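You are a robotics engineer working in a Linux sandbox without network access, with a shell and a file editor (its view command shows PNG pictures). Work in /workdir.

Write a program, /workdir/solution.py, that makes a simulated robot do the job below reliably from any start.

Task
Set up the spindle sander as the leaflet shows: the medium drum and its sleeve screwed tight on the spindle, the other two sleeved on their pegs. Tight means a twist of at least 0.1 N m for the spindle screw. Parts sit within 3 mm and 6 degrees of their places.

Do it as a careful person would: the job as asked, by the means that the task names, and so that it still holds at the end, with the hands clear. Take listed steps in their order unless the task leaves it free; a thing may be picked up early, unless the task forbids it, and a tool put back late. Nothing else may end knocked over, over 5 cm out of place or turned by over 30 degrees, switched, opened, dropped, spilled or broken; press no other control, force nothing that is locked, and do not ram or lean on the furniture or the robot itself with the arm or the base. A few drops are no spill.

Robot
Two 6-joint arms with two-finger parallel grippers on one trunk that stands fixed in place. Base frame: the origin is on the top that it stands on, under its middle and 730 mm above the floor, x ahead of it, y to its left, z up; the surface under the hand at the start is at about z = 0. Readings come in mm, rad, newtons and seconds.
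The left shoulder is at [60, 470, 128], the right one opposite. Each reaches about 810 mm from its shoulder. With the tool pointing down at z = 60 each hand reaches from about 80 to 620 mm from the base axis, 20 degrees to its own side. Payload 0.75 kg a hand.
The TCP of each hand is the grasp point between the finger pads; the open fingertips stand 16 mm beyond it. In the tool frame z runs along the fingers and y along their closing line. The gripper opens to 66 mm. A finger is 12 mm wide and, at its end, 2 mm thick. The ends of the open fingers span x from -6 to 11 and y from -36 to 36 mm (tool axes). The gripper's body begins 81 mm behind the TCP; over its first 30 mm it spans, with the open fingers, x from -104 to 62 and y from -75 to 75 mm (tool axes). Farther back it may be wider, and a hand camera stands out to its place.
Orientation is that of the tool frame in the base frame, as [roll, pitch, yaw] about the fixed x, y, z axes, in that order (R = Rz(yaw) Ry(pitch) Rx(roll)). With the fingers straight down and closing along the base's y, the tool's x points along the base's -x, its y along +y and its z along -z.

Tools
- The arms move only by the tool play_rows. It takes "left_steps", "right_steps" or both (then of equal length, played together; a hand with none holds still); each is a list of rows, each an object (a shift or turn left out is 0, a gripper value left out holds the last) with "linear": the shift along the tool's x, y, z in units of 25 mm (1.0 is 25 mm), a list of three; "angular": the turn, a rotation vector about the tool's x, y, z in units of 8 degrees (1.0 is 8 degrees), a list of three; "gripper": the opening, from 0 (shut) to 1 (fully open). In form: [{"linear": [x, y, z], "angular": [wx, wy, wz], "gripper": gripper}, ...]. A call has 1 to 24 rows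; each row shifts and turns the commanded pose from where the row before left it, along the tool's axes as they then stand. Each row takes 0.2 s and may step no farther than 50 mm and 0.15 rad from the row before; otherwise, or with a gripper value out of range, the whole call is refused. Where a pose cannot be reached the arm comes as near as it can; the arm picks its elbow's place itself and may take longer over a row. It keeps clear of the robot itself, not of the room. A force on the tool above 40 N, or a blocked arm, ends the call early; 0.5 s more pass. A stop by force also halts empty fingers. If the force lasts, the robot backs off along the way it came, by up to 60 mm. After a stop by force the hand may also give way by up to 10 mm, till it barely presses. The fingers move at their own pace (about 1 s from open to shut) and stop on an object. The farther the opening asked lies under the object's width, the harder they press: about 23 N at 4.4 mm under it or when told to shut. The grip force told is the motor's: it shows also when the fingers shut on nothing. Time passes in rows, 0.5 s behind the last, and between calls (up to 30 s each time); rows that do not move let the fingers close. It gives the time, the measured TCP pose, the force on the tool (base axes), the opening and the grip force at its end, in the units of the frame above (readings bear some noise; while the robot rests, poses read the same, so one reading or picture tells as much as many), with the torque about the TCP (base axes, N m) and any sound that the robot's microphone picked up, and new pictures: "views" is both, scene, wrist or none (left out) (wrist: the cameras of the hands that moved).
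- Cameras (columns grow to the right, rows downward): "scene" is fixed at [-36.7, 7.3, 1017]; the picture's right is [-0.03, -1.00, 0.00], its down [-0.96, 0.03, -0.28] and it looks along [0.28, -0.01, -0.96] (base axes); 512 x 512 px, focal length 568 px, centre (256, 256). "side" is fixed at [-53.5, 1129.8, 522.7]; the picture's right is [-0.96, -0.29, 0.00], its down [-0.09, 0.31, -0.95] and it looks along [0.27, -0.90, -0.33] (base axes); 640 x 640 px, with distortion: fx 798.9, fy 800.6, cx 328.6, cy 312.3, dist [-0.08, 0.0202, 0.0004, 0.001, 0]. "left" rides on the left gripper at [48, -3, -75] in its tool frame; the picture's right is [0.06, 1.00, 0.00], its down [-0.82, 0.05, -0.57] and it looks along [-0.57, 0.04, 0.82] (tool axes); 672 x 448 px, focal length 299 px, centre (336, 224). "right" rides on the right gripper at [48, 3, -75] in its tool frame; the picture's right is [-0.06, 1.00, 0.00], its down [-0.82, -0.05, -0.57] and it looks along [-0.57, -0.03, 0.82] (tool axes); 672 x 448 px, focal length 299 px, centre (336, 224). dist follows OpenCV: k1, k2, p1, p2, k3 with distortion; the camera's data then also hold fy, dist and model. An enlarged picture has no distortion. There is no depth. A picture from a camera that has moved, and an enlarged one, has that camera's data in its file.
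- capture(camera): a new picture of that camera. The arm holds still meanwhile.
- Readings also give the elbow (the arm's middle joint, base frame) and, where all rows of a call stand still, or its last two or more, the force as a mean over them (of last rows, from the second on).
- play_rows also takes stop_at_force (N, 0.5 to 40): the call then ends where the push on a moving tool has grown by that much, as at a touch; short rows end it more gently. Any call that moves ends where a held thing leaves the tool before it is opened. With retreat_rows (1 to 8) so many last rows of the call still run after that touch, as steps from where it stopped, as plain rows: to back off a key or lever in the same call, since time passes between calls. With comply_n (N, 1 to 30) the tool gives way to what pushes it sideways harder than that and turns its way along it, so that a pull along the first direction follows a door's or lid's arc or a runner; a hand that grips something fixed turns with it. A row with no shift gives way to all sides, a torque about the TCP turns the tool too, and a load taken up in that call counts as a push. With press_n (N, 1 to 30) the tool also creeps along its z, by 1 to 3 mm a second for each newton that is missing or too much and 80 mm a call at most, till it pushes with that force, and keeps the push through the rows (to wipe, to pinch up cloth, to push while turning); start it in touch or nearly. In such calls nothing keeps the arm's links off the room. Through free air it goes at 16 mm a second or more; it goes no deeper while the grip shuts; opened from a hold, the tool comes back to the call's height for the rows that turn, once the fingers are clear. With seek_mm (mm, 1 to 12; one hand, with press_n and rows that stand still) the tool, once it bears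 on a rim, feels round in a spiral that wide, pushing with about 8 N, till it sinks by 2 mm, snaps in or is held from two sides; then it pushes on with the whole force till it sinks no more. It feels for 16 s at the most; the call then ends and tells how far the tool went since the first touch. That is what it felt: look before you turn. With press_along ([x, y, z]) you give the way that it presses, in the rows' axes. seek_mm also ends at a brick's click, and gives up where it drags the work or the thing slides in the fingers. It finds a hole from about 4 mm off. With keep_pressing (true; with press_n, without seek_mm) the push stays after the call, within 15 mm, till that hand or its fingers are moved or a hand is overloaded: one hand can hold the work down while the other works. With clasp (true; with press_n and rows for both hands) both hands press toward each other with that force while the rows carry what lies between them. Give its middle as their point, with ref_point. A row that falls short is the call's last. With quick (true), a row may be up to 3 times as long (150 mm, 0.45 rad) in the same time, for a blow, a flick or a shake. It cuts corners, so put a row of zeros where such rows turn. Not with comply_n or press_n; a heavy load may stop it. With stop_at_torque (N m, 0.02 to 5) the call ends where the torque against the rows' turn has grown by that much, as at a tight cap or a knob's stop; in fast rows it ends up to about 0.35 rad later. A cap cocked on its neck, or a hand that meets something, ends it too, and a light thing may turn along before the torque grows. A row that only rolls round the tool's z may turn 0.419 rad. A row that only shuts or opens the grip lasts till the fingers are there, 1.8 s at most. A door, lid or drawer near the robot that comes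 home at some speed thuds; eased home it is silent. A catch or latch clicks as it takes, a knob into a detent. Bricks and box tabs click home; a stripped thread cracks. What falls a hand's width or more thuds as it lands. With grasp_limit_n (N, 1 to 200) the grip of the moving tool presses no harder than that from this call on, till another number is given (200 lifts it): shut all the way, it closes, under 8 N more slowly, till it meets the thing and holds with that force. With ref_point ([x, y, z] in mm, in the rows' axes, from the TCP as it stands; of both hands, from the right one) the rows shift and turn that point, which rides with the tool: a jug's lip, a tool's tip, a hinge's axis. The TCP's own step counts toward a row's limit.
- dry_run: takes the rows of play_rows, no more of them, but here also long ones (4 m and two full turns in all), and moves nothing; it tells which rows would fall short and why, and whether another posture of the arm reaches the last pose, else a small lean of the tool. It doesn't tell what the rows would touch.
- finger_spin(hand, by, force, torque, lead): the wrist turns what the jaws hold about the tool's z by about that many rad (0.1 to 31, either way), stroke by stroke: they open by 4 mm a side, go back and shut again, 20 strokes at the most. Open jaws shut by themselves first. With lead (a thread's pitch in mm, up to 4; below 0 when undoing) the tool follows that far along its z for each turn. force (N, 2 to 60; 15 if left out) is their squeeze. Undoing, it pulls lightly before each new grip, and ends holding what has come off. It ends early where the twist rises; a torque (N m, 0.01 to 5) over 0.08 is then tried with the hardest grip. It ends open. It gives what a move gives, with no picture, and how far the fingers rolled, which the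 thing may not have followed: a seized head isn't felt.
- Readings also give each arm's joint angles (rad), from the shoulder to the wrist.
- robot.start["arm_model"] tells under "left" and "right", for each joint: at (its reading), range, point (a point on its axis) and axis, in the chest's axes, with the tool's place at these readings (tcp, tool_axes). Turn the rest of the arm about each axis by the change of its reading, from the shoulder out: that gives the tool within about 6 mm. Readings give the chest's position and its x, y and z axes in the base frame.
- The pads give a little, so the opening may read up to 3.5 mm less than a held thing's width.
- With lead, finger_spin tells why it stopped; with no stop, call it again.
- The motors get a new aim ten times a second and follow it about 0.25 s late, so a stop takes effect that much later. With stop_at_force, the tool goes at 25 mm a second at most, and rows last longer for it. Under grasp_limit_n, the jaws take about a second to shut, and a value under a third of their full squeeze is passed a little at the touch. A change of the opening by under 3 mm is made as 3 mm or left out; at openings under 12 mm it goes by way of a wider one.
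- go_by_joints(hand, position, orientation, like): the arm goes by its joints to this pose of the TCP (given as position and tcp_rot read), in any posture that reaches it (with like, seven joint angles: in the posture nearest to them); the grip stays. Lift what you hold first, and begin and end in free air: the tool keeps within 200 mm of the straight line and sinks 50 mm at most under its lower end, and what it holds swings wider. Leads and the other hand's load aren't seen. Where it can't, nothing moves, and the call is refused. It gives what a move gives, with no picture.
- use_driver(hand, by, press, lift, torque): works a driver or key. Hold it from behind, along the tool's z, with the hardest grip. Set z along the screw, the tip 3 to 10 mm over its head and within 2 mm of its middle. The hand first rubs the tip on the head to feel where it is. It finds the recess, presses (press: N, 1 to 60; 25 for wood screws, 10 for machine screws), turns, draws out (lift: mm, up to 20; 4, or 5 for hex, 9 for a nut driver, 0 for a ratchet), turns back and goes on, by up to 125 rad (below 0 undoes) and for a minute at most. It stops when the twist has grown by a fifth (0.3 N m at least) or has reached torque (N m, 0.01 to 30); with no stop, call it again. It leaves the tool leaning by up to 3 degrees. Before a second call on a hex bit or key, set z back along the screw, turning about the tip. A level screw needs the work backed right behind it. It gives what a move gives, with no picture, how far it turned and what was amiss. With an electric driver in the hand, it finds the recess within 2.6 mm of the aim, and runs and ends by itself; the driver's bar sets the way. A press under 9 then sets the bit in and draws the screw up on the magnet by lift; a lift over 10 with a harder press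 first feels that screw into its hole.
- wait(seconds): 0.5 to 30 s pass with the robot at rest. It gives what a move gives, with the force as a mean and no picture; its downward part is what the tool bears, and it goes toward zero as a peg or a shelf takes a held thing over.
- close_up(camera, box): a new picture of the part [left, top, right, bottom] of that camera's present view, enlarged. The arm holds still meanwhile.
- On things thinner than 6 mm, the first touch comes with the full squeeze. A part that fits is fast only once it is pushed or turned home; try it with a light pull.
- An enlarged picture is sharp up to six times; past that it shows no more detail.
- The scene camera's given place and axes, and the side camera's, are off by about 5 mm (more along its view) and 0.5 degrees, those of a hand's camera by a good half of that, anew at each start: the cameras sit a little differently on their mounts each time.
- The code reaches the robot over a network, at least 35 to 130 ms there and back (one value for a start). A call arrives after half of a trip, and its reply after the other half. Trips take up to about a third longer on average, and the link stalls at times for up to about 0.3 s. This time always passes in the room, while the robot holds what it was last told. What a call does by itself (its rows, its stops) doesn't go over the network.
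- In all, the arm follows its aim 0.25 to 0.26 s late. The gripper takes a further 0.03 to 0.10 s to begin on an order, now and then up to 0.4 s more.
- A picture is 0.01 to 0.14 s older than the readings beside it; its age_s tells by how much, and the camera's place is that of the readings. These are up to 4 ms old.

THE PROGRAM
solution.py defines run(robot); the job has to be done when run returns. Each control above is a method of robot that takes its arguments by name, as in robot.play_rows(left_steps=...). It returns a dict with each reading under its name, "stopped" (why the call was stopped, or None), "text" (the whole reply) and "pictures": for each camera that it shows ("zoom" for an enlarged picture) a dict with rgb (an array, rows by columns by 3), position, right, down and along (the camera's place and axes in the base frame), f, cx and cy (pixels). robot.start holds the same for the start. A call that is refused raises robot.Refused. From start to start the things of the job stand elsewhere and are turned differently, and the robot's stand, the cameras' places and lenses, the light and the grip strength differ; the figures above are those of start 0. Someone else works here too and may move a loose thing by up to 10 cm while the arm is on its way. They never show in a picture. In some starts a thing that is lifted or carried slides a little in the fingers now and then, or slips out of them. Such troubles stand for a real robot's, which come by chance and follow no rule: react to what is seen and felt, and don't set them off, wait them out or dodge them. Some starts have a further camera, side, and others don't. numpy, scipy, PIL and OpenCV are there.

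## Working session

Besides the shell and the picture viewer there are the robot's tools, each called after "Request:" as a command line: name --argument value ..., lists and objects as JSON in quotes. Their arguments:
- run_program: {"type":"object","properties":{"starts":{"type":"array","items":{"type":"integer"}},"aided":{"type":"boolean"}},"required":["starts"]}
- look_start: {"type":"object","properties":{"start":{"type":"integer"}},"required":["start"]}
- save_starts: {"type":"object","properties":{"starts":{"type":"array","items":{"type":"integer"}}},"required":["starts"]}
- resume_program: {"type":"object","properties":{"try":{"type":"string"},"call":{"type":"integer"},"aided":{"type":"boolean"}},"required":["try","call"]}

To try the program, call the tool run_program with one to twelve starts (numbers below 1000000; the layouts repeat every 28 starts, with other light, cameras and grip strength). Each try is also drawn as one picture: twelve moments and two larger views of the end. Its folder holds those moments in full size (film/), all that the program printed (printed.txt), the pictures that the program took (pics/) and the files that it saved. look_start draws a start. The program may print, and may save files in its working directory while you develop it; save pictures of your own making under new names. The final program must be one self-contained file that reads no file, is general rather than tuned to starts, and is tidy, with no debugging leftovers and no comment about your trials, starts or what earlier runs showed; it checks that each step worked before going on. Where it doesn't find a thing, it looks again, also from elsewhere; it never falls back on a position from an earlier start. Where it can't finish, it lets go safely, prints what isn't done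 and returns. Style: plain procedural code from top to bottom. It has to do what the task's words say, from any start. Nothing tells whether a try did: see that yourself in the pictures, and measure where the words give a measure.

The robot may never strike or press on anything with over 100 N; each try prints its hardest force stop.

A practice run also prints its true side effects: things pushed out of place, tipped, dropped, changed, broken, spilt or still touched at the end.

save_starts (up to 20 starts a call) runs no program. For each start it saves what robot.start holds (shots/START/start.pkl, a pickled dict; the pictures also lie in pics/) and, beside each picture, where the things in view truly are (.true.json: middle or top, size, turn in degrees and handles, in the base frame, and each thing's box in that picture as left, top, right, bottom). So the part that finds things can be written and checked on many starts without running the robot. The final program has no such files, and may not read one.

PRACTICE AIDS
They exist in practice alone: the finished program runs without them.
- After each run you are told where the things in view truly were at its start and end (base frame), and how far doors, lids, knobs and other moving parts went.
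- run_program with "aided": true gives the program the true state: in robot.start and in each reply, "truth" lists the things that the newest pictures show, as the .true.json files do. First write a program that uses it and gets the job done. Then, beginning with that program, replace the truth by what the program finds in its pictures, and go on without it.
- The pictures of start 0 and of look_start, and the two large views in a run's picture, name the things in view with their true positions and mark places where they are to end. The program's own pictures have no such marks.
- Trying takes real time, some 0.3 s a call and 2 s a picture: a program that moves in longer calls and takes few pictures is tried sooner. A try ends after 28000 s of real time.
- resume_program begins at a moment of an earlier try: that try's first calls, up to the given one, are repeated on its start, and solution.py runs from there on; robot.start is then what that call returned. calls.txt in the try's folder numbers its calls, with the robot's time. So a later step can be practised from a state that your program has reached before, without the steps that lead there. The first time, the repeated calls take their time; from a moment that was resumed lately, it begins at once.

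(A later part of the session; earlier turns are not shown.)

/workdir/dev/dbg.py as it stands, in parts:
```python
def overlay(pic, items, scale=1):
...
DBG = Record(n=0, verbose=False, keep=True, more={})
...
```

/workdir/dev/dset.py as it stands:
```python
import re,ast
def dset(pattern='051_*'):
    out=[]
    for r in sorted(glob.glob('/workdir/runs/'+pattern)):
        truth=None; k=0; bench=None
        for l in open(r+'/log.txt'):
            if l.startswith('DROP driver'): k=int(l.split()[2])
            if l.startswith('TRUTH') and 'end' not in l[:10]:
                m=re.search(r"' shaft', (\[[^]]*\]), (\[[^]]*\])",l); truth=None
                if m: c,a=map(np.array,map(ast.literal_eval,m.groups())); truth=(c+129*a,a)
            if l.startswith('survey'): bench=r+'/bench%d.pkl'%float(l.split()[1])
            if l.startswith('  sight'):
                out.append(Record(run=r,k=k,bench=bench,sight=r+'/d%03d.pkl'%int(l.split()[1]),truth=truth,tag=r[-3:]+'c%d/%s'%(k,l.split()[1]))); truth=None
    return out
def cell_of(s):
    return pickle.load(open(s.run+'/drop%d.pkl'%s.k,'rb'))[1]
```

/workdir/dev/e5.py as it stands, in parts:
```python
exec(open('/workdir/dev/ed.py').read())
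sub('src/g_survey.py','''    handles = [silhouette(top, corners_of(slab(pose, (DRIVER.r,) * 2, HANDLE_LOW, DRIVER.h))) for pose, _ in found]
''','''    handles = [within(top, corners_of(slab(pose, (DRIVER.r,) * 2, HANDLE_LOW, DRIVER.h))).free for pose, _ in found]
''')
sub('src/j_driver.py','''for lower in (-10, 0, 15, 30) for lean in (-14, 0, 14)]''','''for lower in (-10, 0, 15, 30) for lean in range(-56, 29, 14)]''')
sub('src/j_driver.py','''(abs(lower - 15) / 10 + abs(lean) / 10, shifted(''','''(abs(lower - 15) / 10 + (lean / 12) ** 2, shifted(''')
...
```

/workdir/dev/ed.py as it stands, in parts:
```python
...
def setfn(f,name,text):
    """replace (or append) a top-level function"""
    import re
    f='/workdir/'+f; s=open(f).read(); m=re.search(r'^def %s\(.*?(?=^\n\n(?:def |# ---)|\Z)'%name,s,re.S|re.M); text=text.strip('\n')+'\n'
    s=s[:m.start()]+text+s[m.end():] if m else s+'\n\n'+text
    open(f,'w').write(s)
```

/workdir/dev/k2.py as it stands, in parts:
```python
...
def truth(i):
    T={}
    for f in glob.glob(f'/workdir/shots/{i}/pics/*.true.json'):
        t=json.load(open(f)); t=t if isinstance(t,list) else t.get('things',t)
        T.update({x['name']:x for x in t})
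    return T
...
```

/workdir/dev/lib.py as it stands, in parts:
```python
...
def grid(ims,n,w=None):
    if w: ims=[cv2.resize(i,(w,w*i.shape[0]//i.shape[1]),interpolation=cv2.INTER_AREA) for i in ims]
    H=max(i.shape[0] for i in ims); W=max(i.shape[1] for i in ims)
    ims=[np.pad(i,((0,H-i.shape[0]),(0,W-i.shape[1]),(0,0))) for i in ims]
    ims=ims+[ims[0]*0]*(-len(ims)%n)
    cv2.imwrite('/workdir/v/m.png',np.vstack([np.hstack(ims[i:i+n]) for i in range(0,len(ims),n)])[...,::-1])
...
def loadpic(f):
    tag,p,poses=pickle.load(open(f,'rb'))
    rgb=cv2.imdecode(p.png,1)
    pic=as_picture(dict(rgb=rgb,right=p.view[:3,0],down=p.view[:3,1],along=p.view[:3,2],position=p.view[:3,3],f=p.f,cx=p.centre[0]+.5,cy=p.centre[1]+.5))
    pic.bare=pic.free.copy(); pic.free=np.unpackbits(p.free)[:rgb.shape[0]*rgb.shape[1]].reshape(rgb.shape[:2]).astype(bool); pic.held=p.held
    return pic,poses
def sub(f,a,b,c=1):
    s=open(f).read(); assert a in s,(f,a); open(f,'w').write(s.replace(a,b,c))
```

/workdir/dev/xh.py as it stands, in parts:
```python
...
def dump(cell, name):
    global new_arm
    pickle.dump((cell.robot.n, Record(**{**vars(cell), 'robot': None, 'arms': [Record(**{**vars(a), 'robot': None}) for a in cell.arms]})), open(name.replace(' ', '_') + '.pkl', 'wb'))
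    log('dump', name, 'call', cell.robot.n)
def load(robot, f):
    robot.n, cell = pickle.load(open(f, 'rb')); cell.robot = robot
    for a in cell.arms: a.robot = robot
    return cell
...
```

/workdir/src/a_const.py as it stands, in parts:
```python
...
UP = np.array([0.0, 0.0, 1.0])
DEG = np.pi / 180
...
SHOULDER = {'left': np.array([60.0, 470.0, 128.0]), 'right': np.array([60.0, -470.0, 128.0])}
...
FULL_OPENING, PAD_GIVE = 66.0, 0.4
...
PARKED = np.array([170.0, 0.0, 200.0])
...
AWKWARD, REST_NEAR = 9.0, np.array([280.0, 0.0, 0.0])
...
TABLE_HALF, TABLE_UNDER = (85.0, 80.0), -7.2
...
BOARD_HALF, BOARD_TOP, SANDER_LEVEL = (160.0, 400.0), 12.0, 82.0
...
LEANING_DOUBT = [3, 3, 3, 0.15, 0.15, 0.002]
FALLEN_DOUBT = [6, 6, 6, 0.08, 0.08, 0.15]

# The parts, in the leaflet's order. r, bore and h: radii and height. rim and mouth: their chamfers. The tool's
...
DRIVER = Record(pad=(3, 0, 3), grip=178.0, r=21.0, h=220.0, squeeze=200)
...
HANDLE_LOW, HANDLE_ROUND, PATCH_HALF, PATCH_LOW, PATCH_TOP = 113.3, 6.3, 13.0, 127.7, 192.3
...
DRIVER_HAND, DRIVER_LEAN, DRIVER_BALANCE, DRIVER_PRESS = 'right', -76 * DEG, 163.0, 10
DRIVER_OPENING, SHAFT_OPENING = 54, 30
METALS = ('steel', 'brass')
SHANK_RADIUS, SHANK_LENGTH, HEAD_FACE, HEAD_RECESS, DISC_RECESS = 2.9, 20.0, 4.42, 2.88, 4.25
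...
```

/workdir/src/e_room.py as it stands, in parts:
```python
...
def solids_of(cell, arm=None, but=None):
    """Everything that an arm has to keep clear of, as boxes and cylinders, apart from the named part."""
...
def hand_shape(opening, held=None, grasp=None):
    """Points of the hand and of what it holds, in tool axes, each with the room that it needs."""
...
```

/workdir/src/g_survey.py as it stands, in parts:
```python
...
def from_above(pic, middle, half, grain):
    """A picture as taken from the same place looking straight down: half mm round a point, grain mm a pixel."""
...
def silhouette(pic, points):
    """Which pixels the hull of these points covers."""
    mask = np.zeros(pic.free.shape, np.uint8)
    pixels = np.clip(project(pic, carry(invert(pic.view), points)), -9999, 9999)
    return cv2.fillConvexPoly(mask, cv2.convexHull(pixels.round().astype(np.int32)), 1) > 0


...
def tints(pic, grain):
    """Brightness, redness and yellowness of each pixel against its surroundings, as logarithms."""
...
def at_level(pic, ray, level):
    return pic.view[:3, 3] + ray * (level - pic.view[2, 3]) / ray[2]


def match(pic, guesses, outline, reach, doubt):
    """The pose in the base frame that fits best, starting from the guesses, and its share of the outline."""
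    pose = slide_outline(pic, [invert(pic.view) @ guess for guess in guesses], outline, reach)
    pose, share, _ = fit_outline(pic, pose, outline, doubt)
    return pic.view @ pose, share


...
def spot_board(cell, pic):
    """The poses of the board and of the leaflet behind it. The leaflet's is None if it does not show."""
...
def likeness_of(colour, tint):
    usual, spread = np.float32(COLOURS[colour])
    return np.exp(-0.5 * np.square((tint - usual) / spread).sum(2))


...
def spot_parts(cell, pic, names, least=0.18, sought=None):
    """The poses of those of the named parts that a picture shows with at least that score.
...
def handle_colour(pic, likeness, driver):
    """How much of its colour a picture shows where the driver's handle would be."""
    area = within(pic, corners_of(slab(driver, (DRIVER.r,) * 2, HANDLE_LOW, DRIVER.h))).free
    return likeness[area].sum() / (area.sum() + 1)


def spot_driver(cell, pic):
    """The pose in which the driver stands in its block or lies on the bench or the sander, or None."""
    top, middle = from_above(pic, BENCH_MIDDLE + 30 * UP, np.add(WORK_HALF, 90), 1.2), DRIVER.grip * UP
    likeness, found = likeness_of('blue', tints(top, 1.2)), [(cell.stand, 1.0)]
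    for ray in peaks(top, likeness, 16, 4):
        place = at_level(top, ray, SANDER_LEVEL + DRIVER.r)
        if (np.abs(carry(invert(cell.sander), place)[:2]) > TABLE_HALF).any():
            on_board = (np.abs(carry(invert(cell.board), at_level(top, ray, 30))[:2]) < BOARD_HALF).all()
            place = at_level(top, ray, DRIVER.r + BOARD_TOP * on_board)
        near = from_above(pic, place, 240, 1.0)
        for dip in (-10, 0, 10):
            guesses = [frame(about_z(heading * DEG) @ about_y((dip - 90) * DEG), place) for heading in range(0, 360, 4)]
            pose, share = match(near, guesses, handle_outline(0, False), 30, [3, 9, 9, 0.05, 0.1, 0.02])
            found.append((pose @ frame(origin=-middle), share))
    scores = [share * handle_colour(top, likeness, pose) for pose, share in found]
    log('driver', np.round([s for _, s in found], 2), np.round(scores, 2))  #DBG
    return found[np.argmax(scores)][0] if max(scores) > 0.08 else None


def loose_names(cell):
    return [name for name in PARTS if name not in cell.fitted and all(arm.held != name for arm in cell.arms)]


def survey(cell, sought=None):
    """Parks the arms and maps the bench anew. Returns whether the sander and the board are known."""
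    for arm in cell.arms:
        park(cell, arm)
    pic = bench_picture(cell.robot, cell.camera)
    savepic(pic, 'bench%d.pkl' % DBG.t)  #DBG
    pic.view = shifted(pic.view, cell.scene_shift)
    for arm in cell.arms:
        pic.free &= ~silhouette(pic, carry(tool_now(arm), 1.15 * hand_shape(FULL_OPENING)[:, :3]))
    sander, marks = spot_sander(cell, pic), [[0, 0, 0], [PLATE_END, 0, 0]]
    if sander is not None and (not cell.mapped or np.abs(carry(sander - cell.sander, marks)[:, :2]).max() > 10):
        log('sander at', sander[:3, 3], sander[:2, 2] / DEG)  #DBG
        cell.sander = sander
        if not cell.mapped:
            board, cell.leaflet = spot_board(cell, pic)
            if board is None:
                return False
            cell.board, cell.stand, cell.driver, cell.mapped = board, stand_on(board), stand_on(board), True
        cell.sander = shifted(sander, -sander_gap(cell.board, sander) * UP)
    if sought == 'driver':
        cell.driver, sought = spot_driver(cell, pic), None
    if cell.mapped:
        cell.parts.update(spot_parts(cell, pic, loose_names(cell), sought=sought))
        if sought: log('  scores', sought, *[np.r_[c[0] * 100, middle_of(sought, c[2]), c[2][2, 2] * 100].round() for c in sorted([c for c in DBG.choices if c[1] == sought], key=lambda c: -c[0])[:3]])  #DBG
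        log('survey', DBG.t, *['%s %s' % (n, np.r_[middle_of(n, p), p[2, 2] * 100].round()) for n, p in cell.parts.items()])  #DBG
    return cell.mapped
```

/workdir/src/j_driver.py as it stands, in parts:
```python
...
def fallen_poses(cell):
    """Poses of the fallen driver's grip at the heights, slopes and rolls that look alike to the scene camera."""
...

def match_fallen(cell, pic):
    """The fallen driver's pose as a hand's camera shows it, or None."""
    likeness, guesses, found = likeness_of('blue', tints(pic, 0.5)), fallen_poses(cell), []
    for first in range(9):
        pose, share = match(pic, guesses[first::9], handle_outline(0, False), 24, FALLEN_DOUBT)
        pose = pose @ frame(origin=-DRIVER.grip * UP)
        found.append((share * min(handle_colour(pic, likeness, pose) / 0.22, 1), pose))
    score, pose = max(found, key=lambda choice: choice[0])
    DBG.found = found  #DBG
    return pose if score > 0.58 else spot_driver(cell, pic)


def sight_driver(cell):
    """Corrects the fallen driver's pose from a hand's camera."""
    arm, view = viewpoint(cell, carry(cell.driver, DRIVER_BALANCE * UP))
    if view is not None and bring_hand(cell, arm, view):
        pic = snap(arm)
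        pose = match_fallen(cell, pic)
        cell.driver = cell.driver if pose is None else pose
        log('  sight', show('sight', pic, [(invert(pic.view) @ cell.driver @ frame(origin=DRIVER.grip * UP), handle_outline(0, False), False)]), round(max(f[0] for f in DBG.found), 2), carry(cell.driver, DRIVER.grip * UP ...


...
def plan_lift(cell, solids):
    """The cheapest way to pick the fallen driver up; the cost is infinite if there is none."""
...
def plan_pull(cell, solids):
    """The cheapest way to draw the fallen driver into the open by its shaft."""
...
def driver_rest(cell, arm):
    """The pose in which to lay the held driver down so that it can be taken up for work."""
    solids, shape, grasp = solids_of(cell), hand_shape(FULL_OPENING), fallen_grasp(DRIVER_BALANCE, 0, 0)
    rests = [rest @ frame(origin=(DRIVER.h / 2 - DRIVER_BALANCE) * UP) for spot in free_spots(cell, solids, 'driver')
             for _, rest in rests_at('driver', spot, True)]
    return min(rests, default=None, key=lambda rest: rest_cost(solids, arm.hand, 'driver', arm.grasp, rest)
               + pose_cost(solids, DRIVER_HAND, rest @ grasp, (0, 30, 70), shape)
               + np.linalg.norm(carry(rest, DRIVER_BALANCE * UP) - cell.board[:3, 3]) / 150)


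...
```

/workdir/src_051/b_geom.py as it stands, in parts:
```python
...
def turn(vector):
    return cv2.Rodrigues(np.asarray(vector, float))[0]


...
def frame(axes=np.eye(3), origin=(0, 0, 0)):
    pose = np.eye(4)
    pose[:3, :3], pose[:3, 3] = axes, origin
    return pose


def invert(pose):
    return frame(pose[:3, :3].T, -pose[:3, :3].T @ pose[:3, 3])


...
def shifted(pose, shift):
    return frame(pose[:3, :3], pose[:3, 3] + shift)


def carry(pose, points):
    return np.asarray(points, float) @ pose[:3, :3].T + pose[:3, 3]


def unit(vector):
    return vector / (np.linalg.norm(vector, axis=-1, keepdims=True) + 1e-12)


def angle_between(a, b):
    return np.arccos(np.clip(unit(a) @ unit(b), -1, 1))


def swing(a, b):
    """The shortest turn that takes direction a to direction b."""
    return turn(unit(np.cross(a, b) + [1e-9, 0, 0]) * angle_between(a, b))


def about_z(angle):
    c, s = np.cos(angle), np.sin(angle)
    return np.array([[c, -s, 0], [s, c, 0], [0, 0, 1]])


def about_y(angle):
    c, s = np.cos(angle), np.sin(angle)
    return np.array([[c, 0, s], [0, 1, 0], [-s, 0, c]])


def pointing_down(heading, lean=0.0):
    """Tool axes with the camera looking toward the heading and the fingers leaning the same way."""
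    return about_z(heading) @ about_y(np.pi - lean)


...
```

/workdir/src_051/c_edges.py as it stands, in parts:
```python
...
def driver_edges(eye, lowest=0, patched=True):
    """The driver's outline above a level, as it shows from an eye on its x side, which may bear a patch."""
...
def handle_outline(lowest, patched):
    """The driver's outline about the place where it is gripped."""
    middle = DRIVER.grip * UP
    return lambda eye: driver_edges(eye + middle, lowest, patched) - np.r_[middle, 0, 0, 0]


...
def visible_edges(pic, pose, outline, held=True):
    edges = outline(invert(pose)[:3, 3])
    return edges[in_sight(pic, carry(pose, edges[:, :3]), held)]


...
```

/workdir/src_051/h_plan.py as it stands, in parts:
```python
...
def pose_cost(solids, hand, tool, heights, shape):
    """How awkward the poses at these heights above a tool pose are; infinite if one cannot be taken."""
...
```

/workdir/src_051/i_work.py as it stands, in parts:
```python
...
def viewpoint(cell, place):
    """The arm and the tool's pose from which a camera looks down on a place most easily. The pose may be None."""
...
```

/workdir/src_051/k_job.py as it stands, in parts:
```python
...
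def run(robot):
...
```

View /workdir/v/m.png

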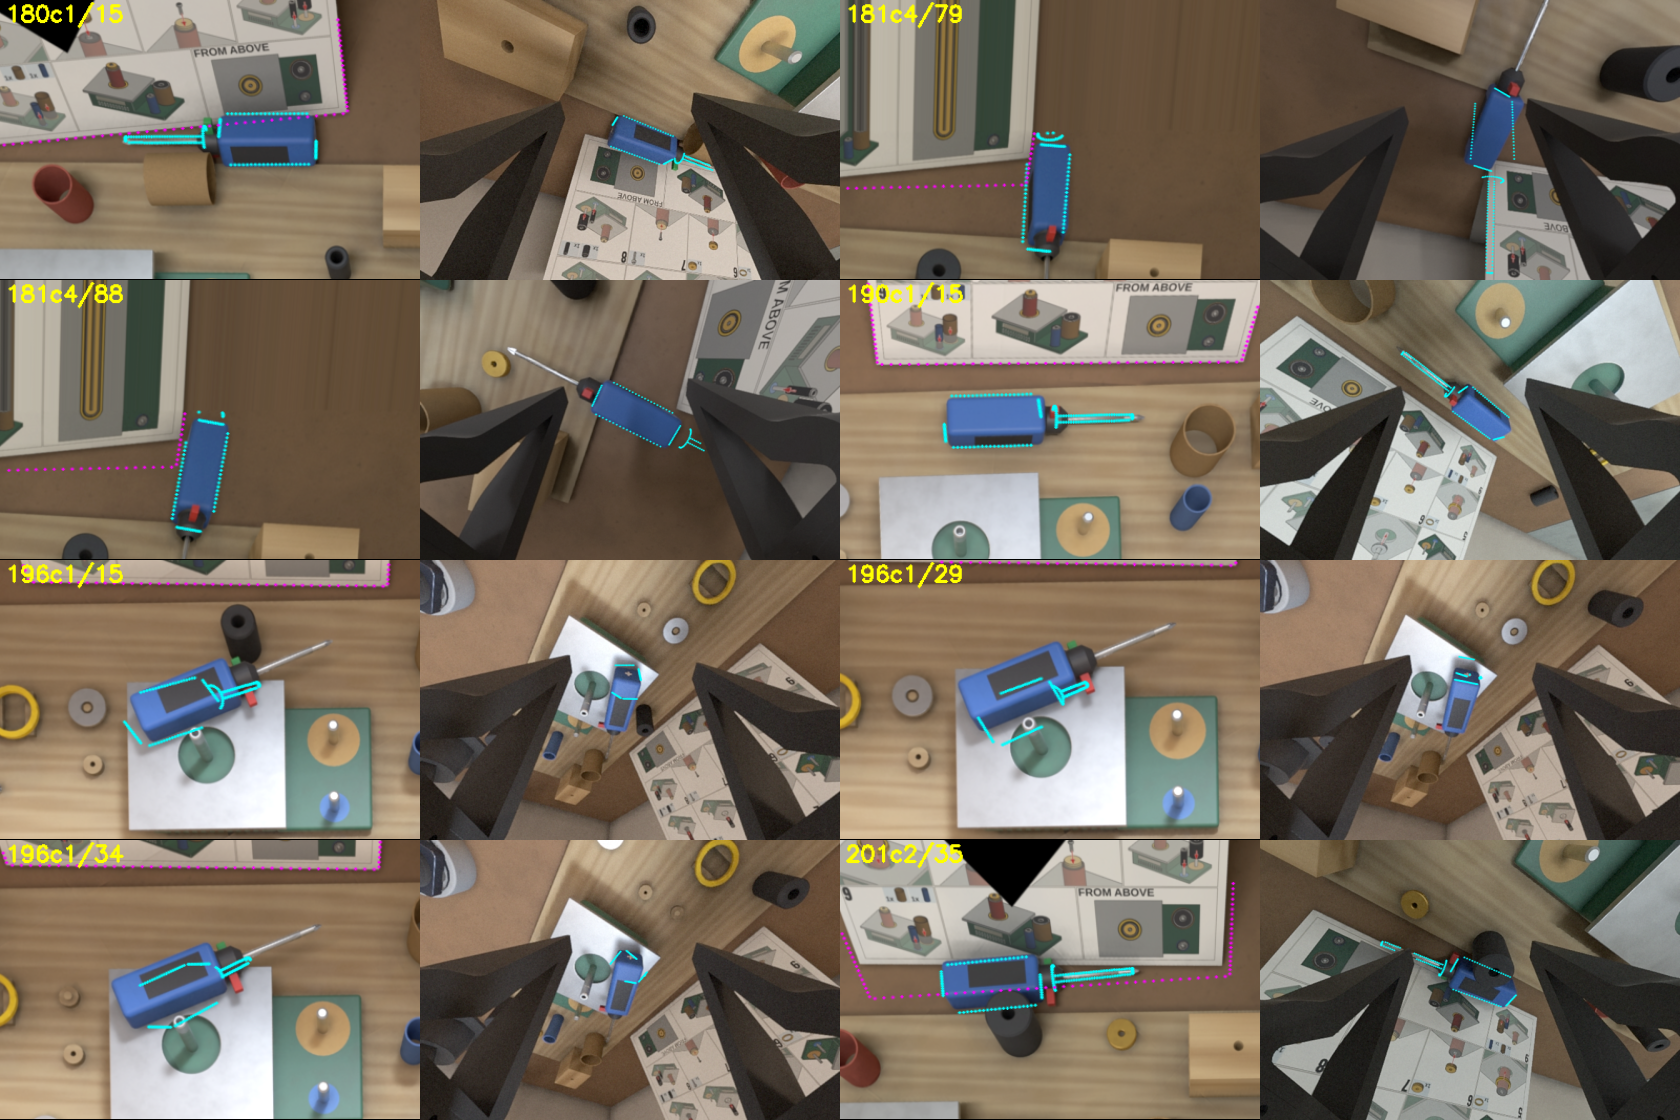

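```bash
cd /workdir && cat > /tmp/s9.py <<'EOF'
exec(open('/workdir/dev/lib.py').read()); exec(open('/workdir/dev/dset.py').read())
log=lambda *a:None
part=int(sys.argv[1]); D=(dset('051_*')+dset('052_*'))[part::2]; out=[]
outline=handle_outline(0,False)
for s in D:
    lines=open(s.run+'/log.txt').read().split('\n'); i=[k for k,l in enumerate(lines) if l.startswith('  sight %s '%s.tag.split('/')[1])][0]
    l=[l for l in lines[:i] if l.startswith('===== driver')][-1]; g,a=[np.array(x.split(),float) for x in re.findall(r'\[([^]]*)\]',l)]
    a=unit(a); cell=cell_of(s); cell.driver=frame(swing(UP,a),g-a*DRIVER.grip)
    pic,poses=loadpic(s.sight); bp,_=loadpic(s.bench); bp.view=shifted(bp.view,cell.scene_shift)
    for arm in cell.arms: bp.free &= ~silhouette(bp, carry(frame(pointing_down(0), SHOULDER[arm.hand] + PARKED), 1.15 * hand_shape(FULL_OPENING)[:, :3]))
    mid=carry(cell.driver,166*UP); near=from_above(bp,mid,240,1.0)
    likeness,guesses,found=likeness_of('blue', tints(pic, 0.5)),fallen_poses(cell),[]
    ray=mid-bp.view[:3,3]; h=np.arctan2(a[1],a[0])
    groups=[('g',guesses[k::9],FALLEN_DOUBT) for k in range(9)]
    for lev in (21,33,103):
        for e in (0,np.pi):
            groups.append(('f%d%s'%(lev,'r' if e else ''),[frame(about_z(h+e+d*DEG)@about_y(np.pi/2)@about_z(np.pi),at_level(bp,ray,lev))@frame(origin=12*UP) for d in range(-12,13,3)],[3,6,6,0.08,0.03,0.02]))
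    for kind,gs,doubt in groups:
        pose,share=match(pic,gs,outline,30,doubt)
        c=invert(pic.view)@pose; vis=len(visible_edges(pic,c,outline))/len(outline(invert(c)[:3,3]))
        sp,ss=match(near,[pose],outline,14,[3,4,4,0.03,0.02,0.02])
        pose=pose@frame(origin=-178*UP)
        found.append(dict(kind=kind,pose=pose,share=share,vis=vis,scene=ss,blue=handle_colour(pic,likeness,pose),side=np.sin(angle_between(pose[:3,2],carry(pose,166*UP)-pic.view[:3,3]))))
    out.append((s,found))
pickle.dump(out,open('/tmp/f%d.pkl'%part,'wb'))
EOF
export OMP_NUM_THREADS=1 OPENBLAS_NUM_THREADS=1; time (python3 /tmp/s9.py 0 > /tmp/o0 2>&1 &  python3 /tmp/s9.py 1 > /tmp/o1 2>&1; wait); cat /tmp/o0 /tmp/o1
```

```text
real	3m13.396s
user	6m3.993s
sys	0m4.743s
```

```bash
cd /workdir && cat > /tmp/s10.py <<'EOF'
exec(open('/workdir/dev/lib.py').read())
R=sorted(pickle.load(open('/tmp/f0.pkl','rb'))+pickle.load(open('/tmp/f1.pkl','rb')),key=lambda r:(r[0].run,r[0].k,int(r[0].tag.split('/')[1])))
def old(c): return c['share']*min(c['blue']/0.22,1)*(c['kind']=='g')
def new(c): return (c['share']*c['vis']**0.3+0.6*c['scene'])/1.6*min(c['blue']/0.22,1)*min(c['side']/0.6,1)*(1.06 if c['kind']!='g' else 1)
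ims=[]
for s,f in R:
    a,b=max(f,key=old),max(f,key=new); d=np.linalg.norm(carry(a['pose']-b['pose'],[[0,0,0],[0,0,165]]),axis=1)
    if d[0]>14 or d[1]>7:
        print(s.run[-12:-9],s.tag,d.round(),b['kind'],'new %.2f'%new(b),'old: z%d %.2f sh %.2f sc %.2f v %.2f'%(carry(a['pose'],166*UP)[2],a['pose'][2,2],a['share'],a['scene'],a['vis']),'| new: z%d %.2f sh %.2f sc %.2f v %.2f'%(carry(b['pose'],166*UP)[2],b['pose'][2,2],b['share'],b['scene'],b['vis']), '' if s.truth is None else (s.truth[0].round(),s.truth[1]))
        pic,_=loadpic(s.sight); im=overlay(pic,[(invert(pic.view)@c['pose'],lambda e:driver_edges(e,0,False),False) for c in (b,)]); cv2.putText(im,s.tag,(5,30),0,1.0,(255,255,0),2); ims.append(im)
print(len(R),len(ims),np.sort([round(max(map(new,f)),2) for s,f in R])[:12]); grid(ims,6,320)
EOF
python3 /tmp/s10.py
```

```text
051 180c1/20 [12. 14.] f33 new 0.78 old: z26 -0.01 sh 0.75 sc 0.52 v 1.00 | new: z35 0.01 sh 0.78 sc 0.66 v 1.00 
051 188c3/34 [46. 23.] g new 0.61 old: z38 0.02 sh 0.64 sc 0.54 v 0.80 | new: z19 0.16 sh 0.63 sc 0.61 v 0.90 
051 196c4/42 [ 8. 11.] f33 new 0.74 old: z43 0.04 sh 0.66 sc 0.56 v 1.00 | new: z35 0.02 sh 0.74 sc 0.63 v 1.00 
051 196c4/51 [10. 20.] f33 new 0.70 old: z48 0.09 sh 0.70 sc 0.51 v 1.00 | new: z34 0.00 sh 0.73 sc 0.55 v 1.00 
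051 199c2/34 [19.  5.] g new 0.62 old: z29 0.49 sh 0.63 sc 0.48 v 1.00 | new: z25 0.36 sh 0.61 sc 0.63 v 1.00 
051 199c3/45 [5. 8.] f21 new 0.80 old: z34 0.03 sh 0.85 sc 0.65 v 0.99 | new: z28 0.01 sh 0.80 sc 0.68 v 0.99 
051 199c3/55 [14.  2.] f21 new 0.79 old: z26 0.06 sh 0.70 sc 0.81 v 1.00 | new: z28 -0.00 sh 0.67 sc 0.87 v 1.00 
051 201c1/24 [18.  1.] f33 new 0.77 old: z33 0.13 sh 0.63 sc 0.89 v 0.93 | new: z33 0.03 sh 0.68 sc 0.85 v 0.91 
051 201c3/52 [371.  99.] f33r new 0.20 old: z121 -0.73 sh 0.58 sc 0.00 v 0.35 | new: z30 0.01 sh 0.46 sc 0.36 v 1.00 
051 201c3/70 [178.  31.] f33 new 0.49 old: z9 0.80 sh 0.38 sc 0.55 v 1.00 | new: z33 -0.00 sh 0.40 sc 0.56 v 1.00 
051 201c3/79 [272.  45.] f33r new 0.50 old: z16 0.72 sh 0.46 sc 0.29 v 1.00 | new: z30 0.01 sh 0.48 sc 0.45 v 1.00 
051 201c3/88 [165.  32.] f33 new 0.44 old: z15 0.76 sh 0.34 sc 0.23 v 1.00 | new: z31 -0.00 sh 0.39 sc 0.45 v 1.00 
051 201c4/111 [16.  2.] f33 new 0.83 old: z39 0.19 sh 0.92 sc 0.64 v 1.00 | new: z38 0.08 sh 0.82 sc 0.71 v 1.00 
052 181c1/15 [22.  4.] f33 new 0.70 old: z38 0.14 sh 0.67 sc 0.72 v 1.00 | new: z35 -0.01 sh 0.62 sc 0.72 v 1.00 (array([329., -39.,  33.]), array([-0.29,  0.96,  0.  ]))
052 181c1/20 [19. 15.] f21 new 0.71 old: z34 -0.01 sh 0.62 sc 0.71 v 1.00 | new: z21 0.01 sh 0.63 sc 0.74 v 1.00 
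052 181c1/29 [14. 16.] f33 new 0.71 old: z20 -0.01 sh 0.61 sc 0.71 v 1.00 | new: z35 0.00 sh 0.62 sc 0.74 v 1.00 
052 181c1/38 [18.  6.] f21 new 0.82 old: z26 0.10 sh 0.81 sc 0.68 v 1.00 | new: z24 -0.01 sh 0.81 sc 0.71 v 1.00 
052 181c3/73 [28. 15.] f33 new 0.82 old: z21 0.08 sh 0.84 sc 0.77 v 1.00 | new: z34 -0.00 sh 0.86 sc 0.64 v 1.00 
052 181c4/79 [297.   9.] f33r new 0.62 old: z24 -0.80 sh 0.62 sc 0.49 v 1.00 | new: z17 0.01 sh 0.53 sc 0.69 v 0.93 (array([ 564., -275.,   26.]), array([ 0.99, -0.05, -0.13]))
052 181c4/88 [333.   3.] f33r new 0.68 old: z26 0.01 sh 0.64 sc 0.65 v 0.67 | new: z27 -0.01 sh 0.71 sc 0.54 v 1.00 
052 194c4/54 [17. 20.] f21 new 0.75 old: z34 0.04 sh 0.79 sc 0.68 v 0.92 | new: z25 -0.02 sh 0.73 sc 0.68 v 1.00 (array([ 357., -275.,   33.]), array([ 0.59, -0.81,  0.  ]))
052 196c1/15 [175.  33.] f103 new 0.95 old: z78 0.74 sh 0.79 sc 0.42 v 1.00 | new: z103 0.00 sh 0.99 sc 0.75 v 1.00 
052 196c1/24 [185.  36.] f103 new 0.95 old: z77 0.76 sh 0.78 sc 0.40 v 1.00 | new: z104 0.00 sh 0.95 sc 0.79 v 1.00 
052 196c1/29 [185.  36.] f103 new 0.95 old: z77 0.77 sh 0.72 sc 0.39 v 1.00 | new: z103 0.01 sh 0.98 sc 0.77 v 1.00 
052 196c1/34 [211.  65.] f103 new 0.93 old: z42 0.75 sh 0.82 sc 0.57 v 1.00 | new: z104 0.00 sh 0.95 sc 0.76 v 1.00 
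052 196c1/43 [199.  48.] f103 new 0.92 old: z59 0.77 sh 0.76 sc 0.44 v 1.00 | new: z104 0.01 sh 0.91 sc 0.78 v 1.00 
052 199c1/15 [12. 10.] f33 new 0.61 old: z21 0.01 sh 0.60 sc 0.63 v 1.00 | new: z29 -0.00 sh 0.51 sc 0.70 v 1.00 (array([ 607., -297.,   21.]), array([1.  , 0.03, 0.  ]))
052 199c1/24 [99. 16.] f33 new 0.66 old: z12 0.52 sh 0.65 sc 0.51 v 0.94 | new: z24 0.01 sh 0.81 sc 0.60 v 0.77 
052 199c3/65 [6. 8.] f33 new 0.80 old: z27 -0.01 sh 0.82 sc 0.67 v 1.00 | new: z34 -0.00 sh 0.79 sc 0.72 v 1.00 
052 203c1/20 [38.  8.] f33 new 0.72 old: z29 -0.19 sh 0.61 sc 0.65 v 1.00 | new: z29 0.02 sh 0.68 sc 0.69 v 1.00 
052 203c2/44 [48. 14.] f33 new 0.60 old: z45 -0.18 sh 0.70 sc 0.49 v 0.73 | new: z35 -0.02 sh 0.64 sc 0.52 v 0.77 
103 31 [0.2  0.44 0.49 0.5  0.59 0.6  0.61 0.61 0.61 0.62 0.62 0.63]
```

View /workdir/v/m.png

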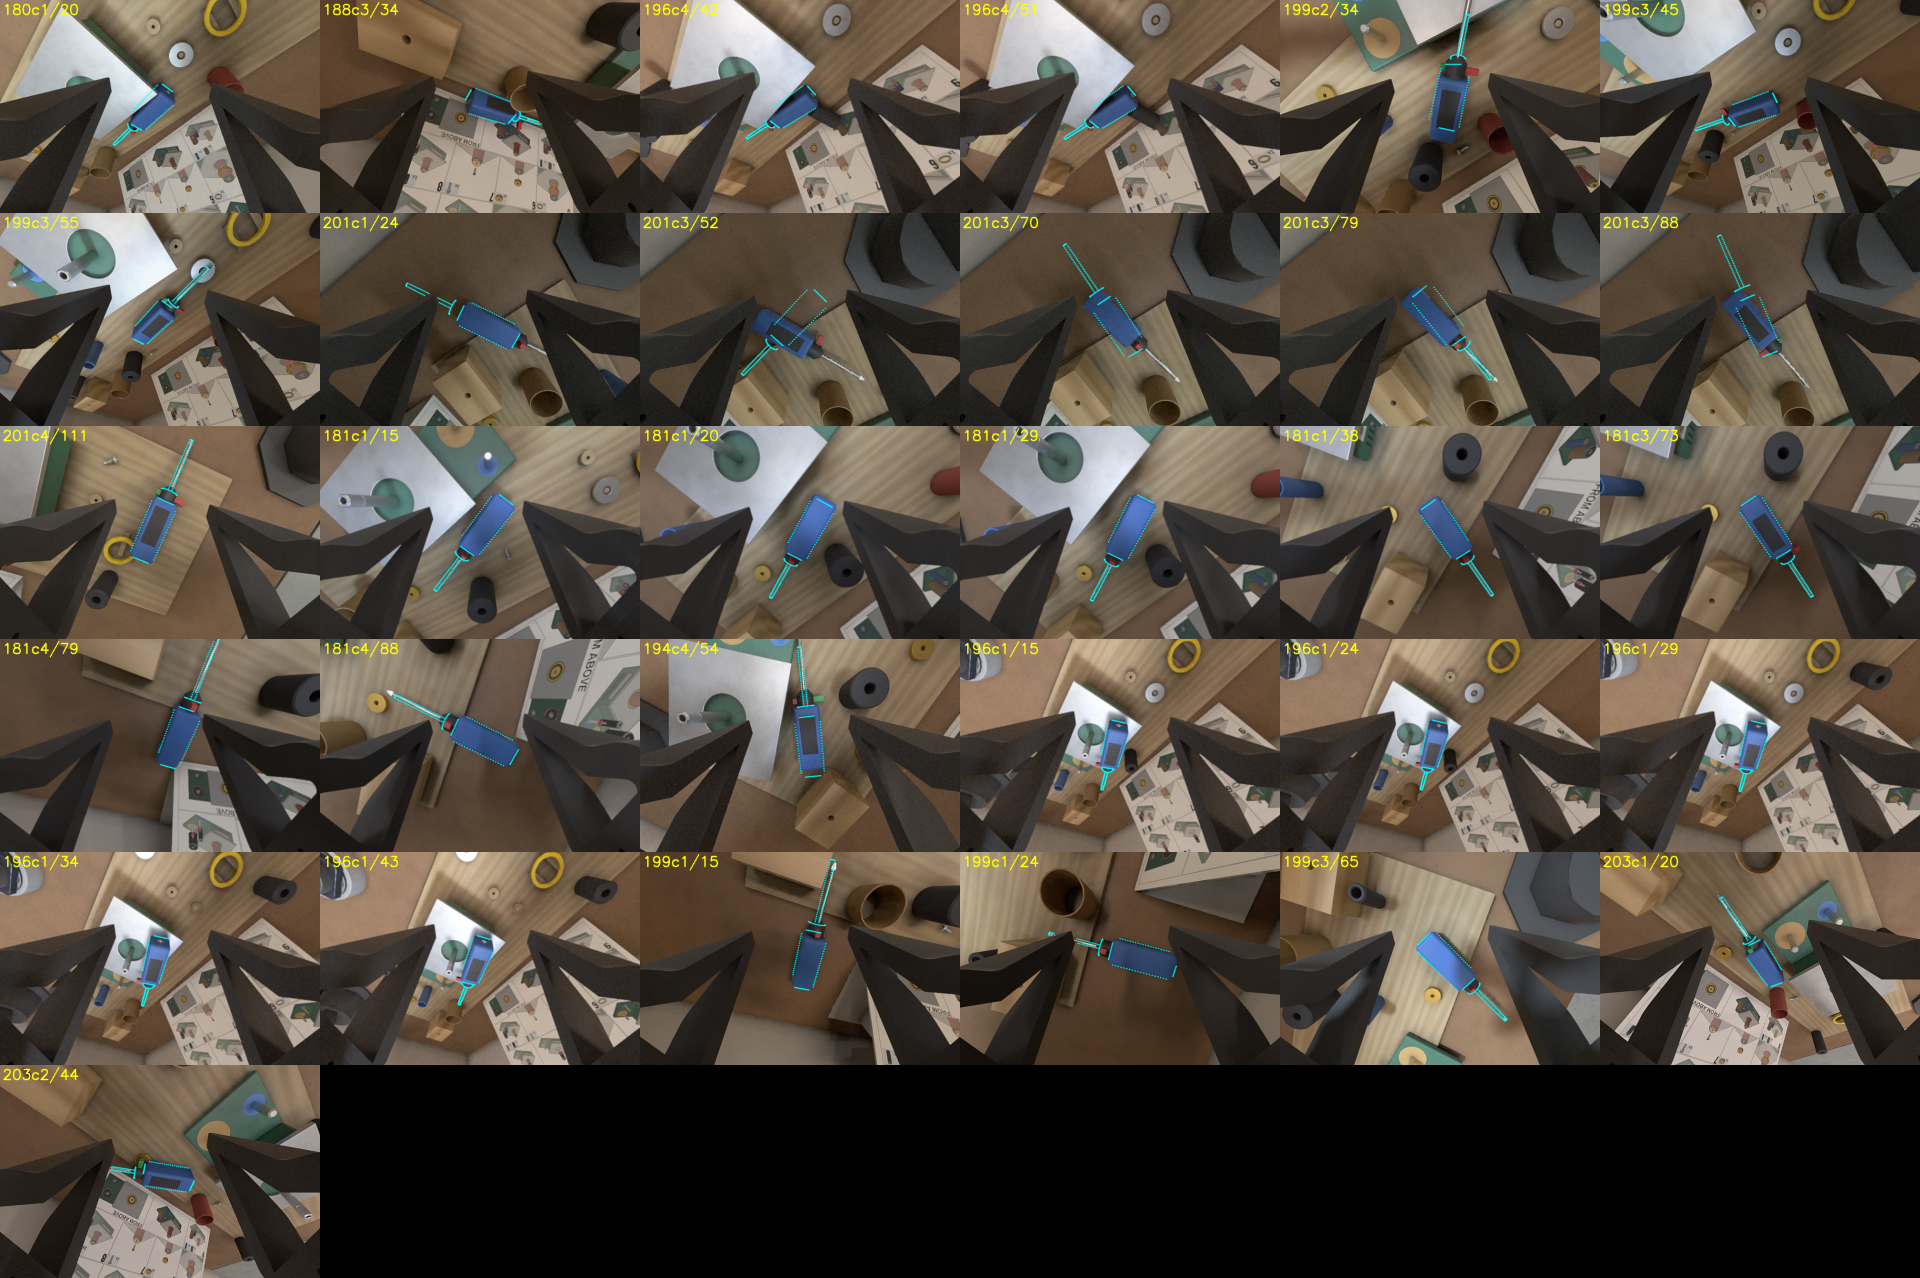

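```bash
cd /workdir && cat > /tmp/s11.py <<'EOF'
exec(open('/workdir/dev/lib.py').read()); exec(open('/workdir/dev/dset.py').read())
R=sorted(pickle.load(open('/tmp/f0.pkl','rb'))+pickle.load(open('/tmp/f1.pkl','rb')),key=lambda r:(r[0].run,r[0].k,int(r[0].tag.split('/')[1])))
def okf(c,cell):
    if c['kind']=='g': return True
    m=carry(c['pose'],166*UP); on=(np.abs(carry(invert(cell.board),m)[:2])<BOARD_HALF).all()
    return c['kind'].rstrip('r')==('f103' if (np.abs(carry(invert(cell.sander),m)[:2])<TABLE_HALF).all() else 'f33' if on else 'f21')
def new(c): return (c['share']*c['vis']**0.3+0.6*c['scene'])/1.6*min(c['blue']/0.22,1)*min(c['side']/0.6,1)*(1.06 if c['kind']!='g' else 1)
def simple(c): return c['share']*min(c['blue']/0.22,1)*min(c['side']/0.6,1)*(1.1 if c['kind']!='g' else 1)*c['vis']**float(sys.argv[1])
for s,f in R:
    cell=cell_of(s); f=[c for c in f if okf(c,cell)]
    a,b=max(f,key=simple),max(f,key=new); d=np.linalg.norm(carry(a['pose']-b['pose'],[[0,0,0],[0,0,165]]),axis=1)
    if d[0]>14 or d[1]>7:
        print(s.run[-12:-9],s.tag,d.round(),'simple',a['kind'],'z%d %.2f sh %.2f sc %.2f v %.2f'%(carry(a['pose'],166*UP)[2],a['pose'][2,2],a['share'],a['scene'],a['vis']),'| new:',b['kind'],'z%d %.2f sh %.2f sc %.2f v %.2f'%(carry(b['pose'],166*UP)[2],b['pose'][2,2],b['share'],b['scene'],b['vis']), '' if s.truth is None else (s.truth[0].round(),s.truth[1]))
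EOF
python3 /tmp/s11.py 0.3
```

```text
051 184c3/32 [20.  6.] simple f33 z35 0.01 sh 0.80 sc 0.67 v 1.00 | new: g z40 -0.08 sh 0.80 sc 0.83 v 1.00 
051 188c3/34 [319.   9.] simple f21r z19 -0.01 sh 0.68 sc 0.44 v 0.80 | new: g z19 0.16 sh 0.63 sc 0.61 v 0.90 
051 188c3/39 [325.  10.] simple f21r z18 -0.04 sh 0.70 sc 0.31 v 0.78 | new: g z13 0.18 sh 0.72 sc 0.58 v 0.96 
051 199c2/34 [19.  5.] simple g z29 0.49 sh 0.63 sc 0.48 v 1.00 | new: g z25 0.36 sh 0.61 sc 0.63 v 1.00 
051 201c1/24 [330.   9.] simple f21r z31 -0.03 sh 0.71 sc 0.70 v 0.73 | new: g z39 -0.26 sh 0.63 sc 0.90 v 0.95 
051 201c3/52 [333.  13.] simple f21 z22 0.02 sh 0.44 sc 0.00 v 1.00 | new: f21r z22 -0.01 sh 0.44 sc 0.25 v 1.00 
051 201c3/70 [272.  40.] simple f21r z17 -0.00 sh 0.44 sc 0.38 v 1.00 | new: g z9 0.80 sh 0.38 sc 0.55 v 1.00 
051 201c4/111 [16.  2.] simple g z39 0.19 sh 0.92 sc 0.64 v 1.00 | new: f33 z38 0.08 sh 0.82 sc 0.71 v 1.00 
052 181c1/38 [25.  9.] simple f33 z35 0.01 sh 0.77 sc 0.60 v 1.00 | new: g z26 0.10 sh 0.81 sc 0.68 v 1.00 
052 181c2/49 [333.   4.] simple f21r z29 -0.06 sh 0.88 sc 0.76 v 0.67 | new: f21 z28 -0.00 sh 0.86 sc 0.92 v 0.50 (array([ 567., -259.,   26.]), array([ 0.97,  0.19, -0.12]))
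052 199c1/24 [333.   3.] simple f21r z23 -0.01 sh 0.96 sc 0.51 v 0.44 | new: f21 z23 0.00 sh 0.80 sc 0.60 v 0.77 
```

```bash
cd /workdir && cat > /tmp/e4.py <<'EOF'
exec(open('/workdir/dev/ed.py').read())
sub('src/g_survey.py','''def spot_driver(cell, pic):''','''def handle_place(cell, pic, ray):
    """Where on a line of sight the driver's handle is if it lies flat on the sander, the board or the bench."""
    for base, half, level in ((cell.sander, TABLE_HALF, SANDER_LEVEL), (cell.board, BOARD_HALF, BOARD_TOP)):
        place = at_level(pic, ray, level + DRIVER.r)
        if (np.abs(carry(invert(base), place)[:2]) < half).all():
            return place
    return at_level(pic, ray, DRIVER.r)


def spot_driver(cell, pic):''')
sub('src/g_survey.py','''        place = at_level(top, ray, SANDER_LEVEL + DRIVER.r)
        if (np.abs(carry(invert(cell.sander), place)[:2]) > TABLE_HALF).any():
            on_board = (np.abs(carry(invert(cell.board), at_level(top, ray, 30))[:2]) < BOARD_HALF).all()
            place = at_level(top, ray, DRIVER.r + BOARD_TOP * on_board)
''','''        place = handle_place(cell, top, ray)
''')
sub('src/g_survey.py','''        cell.driver, sought = spot_driver(cell, pic), None
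''','''        cell.driver, leaflet, sought = spot_driver(cell, pic), spot_board(cell, pic)[1], None
        cell.leaflet = cell.leaflet if leaflet is None else leaflet
''')
setfn('src/j_driver.py','fallen_poses','''def fallen_stances(cell):
    """Poses of the fallen driver's grip that look alike to the scene camera, lying flat or propped up.

    They come in groups, each with how usual it is and its leeway.
    """
    def lying(axis, place, roll=0):
        return frame(about_z(np.arctan2(axis[1], axis[0])) @ about_y(np.arccos(axis[2])) @ about_z(np.pi + roll), place)

    scene, axis = Record(view=shifted(cell.camera.view, cell.scene_shift)), cell.driver[:3, 2]
    ray = unit(carry(cell.driver, DRIVER.grip * UP) - scene.view[:3, 3])
    flat = [[lying(about_z(a * DEG) @ unit(axis * [end, end, 0]), handle_place(cell, scene, ray))
             for a in range(-12, 13, 3)] for end in (1, -1)]
    slopes = [turn(slope * DEG * unit(np.cross(ray, axis))) @ axis for slope in range(-60, 61, 6)]
    propped = [lying(slope, at_level(scene, ray, level), roll * DEG) for slope in slopes if abs(slope[2]) < 0.85
               for level in range(21, 150, 12) for roll in (-30, 0, 30)]
    return [(1.1, flat[0], FLAT_DOUBT), (0.93, flat[1], FLAT_DOUBT), *((1, propped[i::9], PROPPED_DOUBT) for i in range(9))]
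''')
setfn('src/j_driver.py','match_fallen','''def match_fallen(cell, pic):
    """The fallen driver's pose as a hand's camera shows it, or None. A hidden or end-on outline counts for less."""
    likeness, outline, found = likeness_of('blue', tints(pic, 0.5)), handle_outline(0, False), []
    for usual, guesses, doubt in fallen_stances(cell):
        pose, share = match(pic, guesses, outline, 40, doubt)
        eye, driver = carry(invert(pose), pic.view[:3, 3]), pose @ frame(origin=-DRIVER.grip * UP)
        shown = len(visible_edges(pic, invert(pic.view) @ pose, outline)) / len(outline(eye))
        sureness = np.minimum([handle_colour(pic, likeness, driver) / 0.22, np.hypot(*unit(eye)[:2]) / 0.6], 1).prod()
        found.append((usual * share * shown ** 0.3 * sureness, driver))
    score, driver = max(found, key=lambda choice: choice[0])
    DBG.found = found  #DBG
    return driver if score > 0.55 else spot_driver(cell, pic)
''')
sub('src/j_driver.py','''    arm, view = viewpoint(cell, carry(cell.driver, DRIVER_BALANCE * UP))
''','''    arm, view = viewpoint(cell, carry(cell.driver, HANDLE_LOW * UP))
''')
sub('src/j_driver.py','''               + pose_cost(solids, DRIVER_HAND, rest @ grasp, (0, 30, 70), shape)
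''','''               + min(pose_cost(solids, DRIVER_HAND, rest @ grasp, (0, 30, 70), shape), 3 * AWKWARD)
''')
sub('src/j_driver.py','''carry(rest, DRIVER_BALANCE * UP) - cell.board[:3, 3]) / 150)''','''carry(rest, DRIVER_BALANCE * UP) - DRIVER_REST_NEAR) / 100)''')
sub('src/a_const.py','''FALLEN_DOUBT = [6, 6, 6, 0.08, 0.08, 0.15]
''','''FLAT_DOUBT, PROPPED_DOUBT = [3, 6, 6, 0.08, 0.03, 0.02], [6, 6, 6, 0.08, 0.08, 0.15]
''')
sub('src/a_const.py','''DRIVER_OPENING, SHAFT_OPENING = 54, 30
''','''DRIVER_OPENING, SHAFT_OPENING, DRIVER_REST_NEAR = 54, 30, np.array([340.0, -150.0, 0.0])
''')
EOF
python3 /tmp/e4.py && cat > /tmp/s12.py <<'EOF'
exec(open('/workdir/dev/lib.py').read()); exec(open('/workdir/dev/dset.py').read())
log=lambda *a:None
part=int(sys.argv[1]); R=pickle.load(open('/tmp/f%d.pkl'%part,'rb'))
def new(c): return (c['share']*c['vis']**0.3+0.6*c['scene'])/1.6*min(c['blue']/0.22,1)*min(c['side']/0.6,1)*(1.06 if c['kind']!='g' else 1)
for s,f in R:
    lines=open(s.run+'/log.txt').read().split('\n'); i=[k for k,l in enumerate(lines) if l.startswith('  sight %s '%s.tag.split('/')[1])][0]
    l=[l for l in lines[:i] if l.startswith('===== driver')][-1]; g,a=[np.array(x.split(),float) for x in re.findall(r'\[([^]]*)\]',l)]
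    a=unit(a); cell=cell_of(s); cell.driver=frame(swing(UP,a),g-a*DRIVER.grip)
    pic,poses=loadpic(s.sight); p=match_fallen(cell,pic); b=max(f,key=new)
    d=np.linalg.norm(carry(p-b['pose'],[[0,0,0],[0,0,165]]),axis=1) if p is not None else np.array([999,999])
    msg=''
    if s.tag in ('180c1/15','196c1/15','201c2/35','201c2/40','190c1/15','203c1/15','196c4/42','199c4/81'):
        bp,_=loadpic(s.bench); bp.view=shifted(bp.view,cell.scene_shift); cell.parts.update(spot_parts(cell,bp,loose_names(cell))); cell.driver=p
        lf=spot_board(cell,bp)[1]; moved=None if lf is None else (lf-cell.leaflet)[:3,3]; cell.leaflet=cell.leaflet if lf is None else lf
        solids=solids_of(Record(**{**vars(cell),'driver':None})); msg=('PLAN',round(float(plan_lift(cell,solids).cost),1),round(float(plan_pull(cell,solids).cost),1),moved)
    if d[0]>25 or d[1]>12 or msg: print(s.run[-12:-9],s.tag,d.round(),int(np.argmax([x[0] for x in DBG.found])),round(max(x[0] for x in DBG.found),2),None if p is None else (carry(p,166*UP)[2].round(),p[2,2].round(2)),b['kind'],msg,flush=True)
EOF
export OMP_NUM_THREADS=1 OPENBLAS_NUM_THREADS=1; time (python3 /tmp/s12.py 0 > /tmp/o0 2>&1 &  python3 /tmp/s12.py 1 > /tmp/o1 2>&1; wait); sort /tmp/o0 /tmp/o1 | sed 's/np.float64//g'
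```

```text
051 180c1/15 [0. 0.] 0 0.97 ((36.0), (0.01)) f33 ('PLAN', inf, 34.8, array([ 0.05, -0.01, -0.06]))
051 188c3/39 [22. 21.] 2 0.68 ((28.0), (0.17)) g 
051 196c1/15 [1. 1.] 9 0.84 ((38.0), (0.01)) f33 ('PLAN', 5.2, 24.7, array([ 6.96, -1.95, -0.88]))
051 196c4/42 [0. 0.] 0 0.81 ((36.0), (0.02)) f33 ('PLAN', inf, 25.8, array([ 0.56, -0.1 , -0.01]))
051 199c2/34 [165.  31.] 9 0.65 ((44.0), (-0.5)) g 
051 199c4/81 [0. 0.] 8 0.8 ((29.0), (-0.08)) g ('PLAN', inf, 29.9, array([ 9.  , -0.92,  0.1 ]))
051 201c1/24 [337.  11.] 1 0.66 ((25.0), (-0.0)) f33 
051 201c3/52 [236.  41.] 0 0.31 ((23.0), (-0.17)) f33r 
051 201c3/61 [254.  26.] 3 0.54 ((18.0), (0.17)) g 
051 201c3/70 [332.   5.] 0 0.45 ((31.0), (0.0)) f33 
051 201c3/79 [13. 15.] 0 0.44 ((31.0), (-0.01)) f33r 
051 201c3/88 [312.  15.] 0 0.37 ((29.0), (-0.11)) f33 
051 201c3/95 [61.  8.] 0 0.71 ((22.0), (-0.0)) g 
051 203c1/15 [0. 0.] 3 0.82 ((34.0), (0.06)) g ('PLAN', inf, 38.1, array([0.15, 0.02, 0.02]))
051 203c1/18 [38. 19.] 0 0.85 ((34.0), (0.01)) g 
052 180c1/15 [0. 0.] 8 0.79 ((28.0), (-0.03)) g ('PLAN', inf, inf, array([ 1.36,  0.81, -0.05]))
052 181c1/20 [18. 15.] 0 0.69 ((35.0), (-0.01)) f21 
052 181c4/79 [298.   8.] 4 0.6 ((24.0), (-0.79)) f33r 
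052 190c1/15 [13.  7.] 0 0.65 ((31.0), (0.01)) f21 ('PLAN', 8.3, 18.3, array([-0.03, -0.06,  0.04]))
052 194c4/54 [17. 20.] 6 0.77 ((35.0), (0.04)) f21 
052 196c1/15 [0. 0.] 0 1.09 ((104.0), (0.0)) f103 ('PLAN', 16.7, 26.7, array([-0.03,  0.02,  0.04]))
052 199c1/15 [34. 12.] 6 0.64 ((19.0), (0.14)) f33 
052 201c2/35 [2. 2.] 0 0.65 ((23.0), (-0.03)) f33 ('PLAN', inf, 35.7, array([26.59, 10.14,  0.13]))
052 201c2/40 [10.  4.] 0 0.75 ((22.0), (-0.03)) f21 ('PLAN', 25.4, 27.0, array([26.6 , 10.14,  0.14]))
052 203c1/15 [11.  6.] 0 0.79 ((31.0), (0.0)) f21 ('PLAN', inf, 30.5, array([0.06, 0.01, 0.08]))
real	5m56.275s
user	11m16.401s
sys	0m2.242s
```

```bash
cd /workdir && for r in runs/03[56]_* runs/04[0189]_* runs/050_*; do awk -v r=$r '/^=====/{s=$2" "$3} /^dump screw/{s="driver"} /^dump tighten/{s="?"} /held thing left/{printf "%s:%s  ", substr(r,6), s}' $r/log.txt; done; echo; ls -d runs/03[56]_* runs/04[0189]_* runs/050_* | wc -l
```

```text
035_start58:washer 0  035_start62:large drum  035_start66:throat ring  036_start87:large sleeve  036_start90:driver  036_start92:clamp disc  036_start94:washer 3  040_start125:washer 1  041_start132:throat ring  041_start132:screw 1  041_start138:throat ring  048_start176:throat ring  050_start192:screw 0  050_start197:large drum  050_start201:driver 0  050_start202:screw 0  
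70
```

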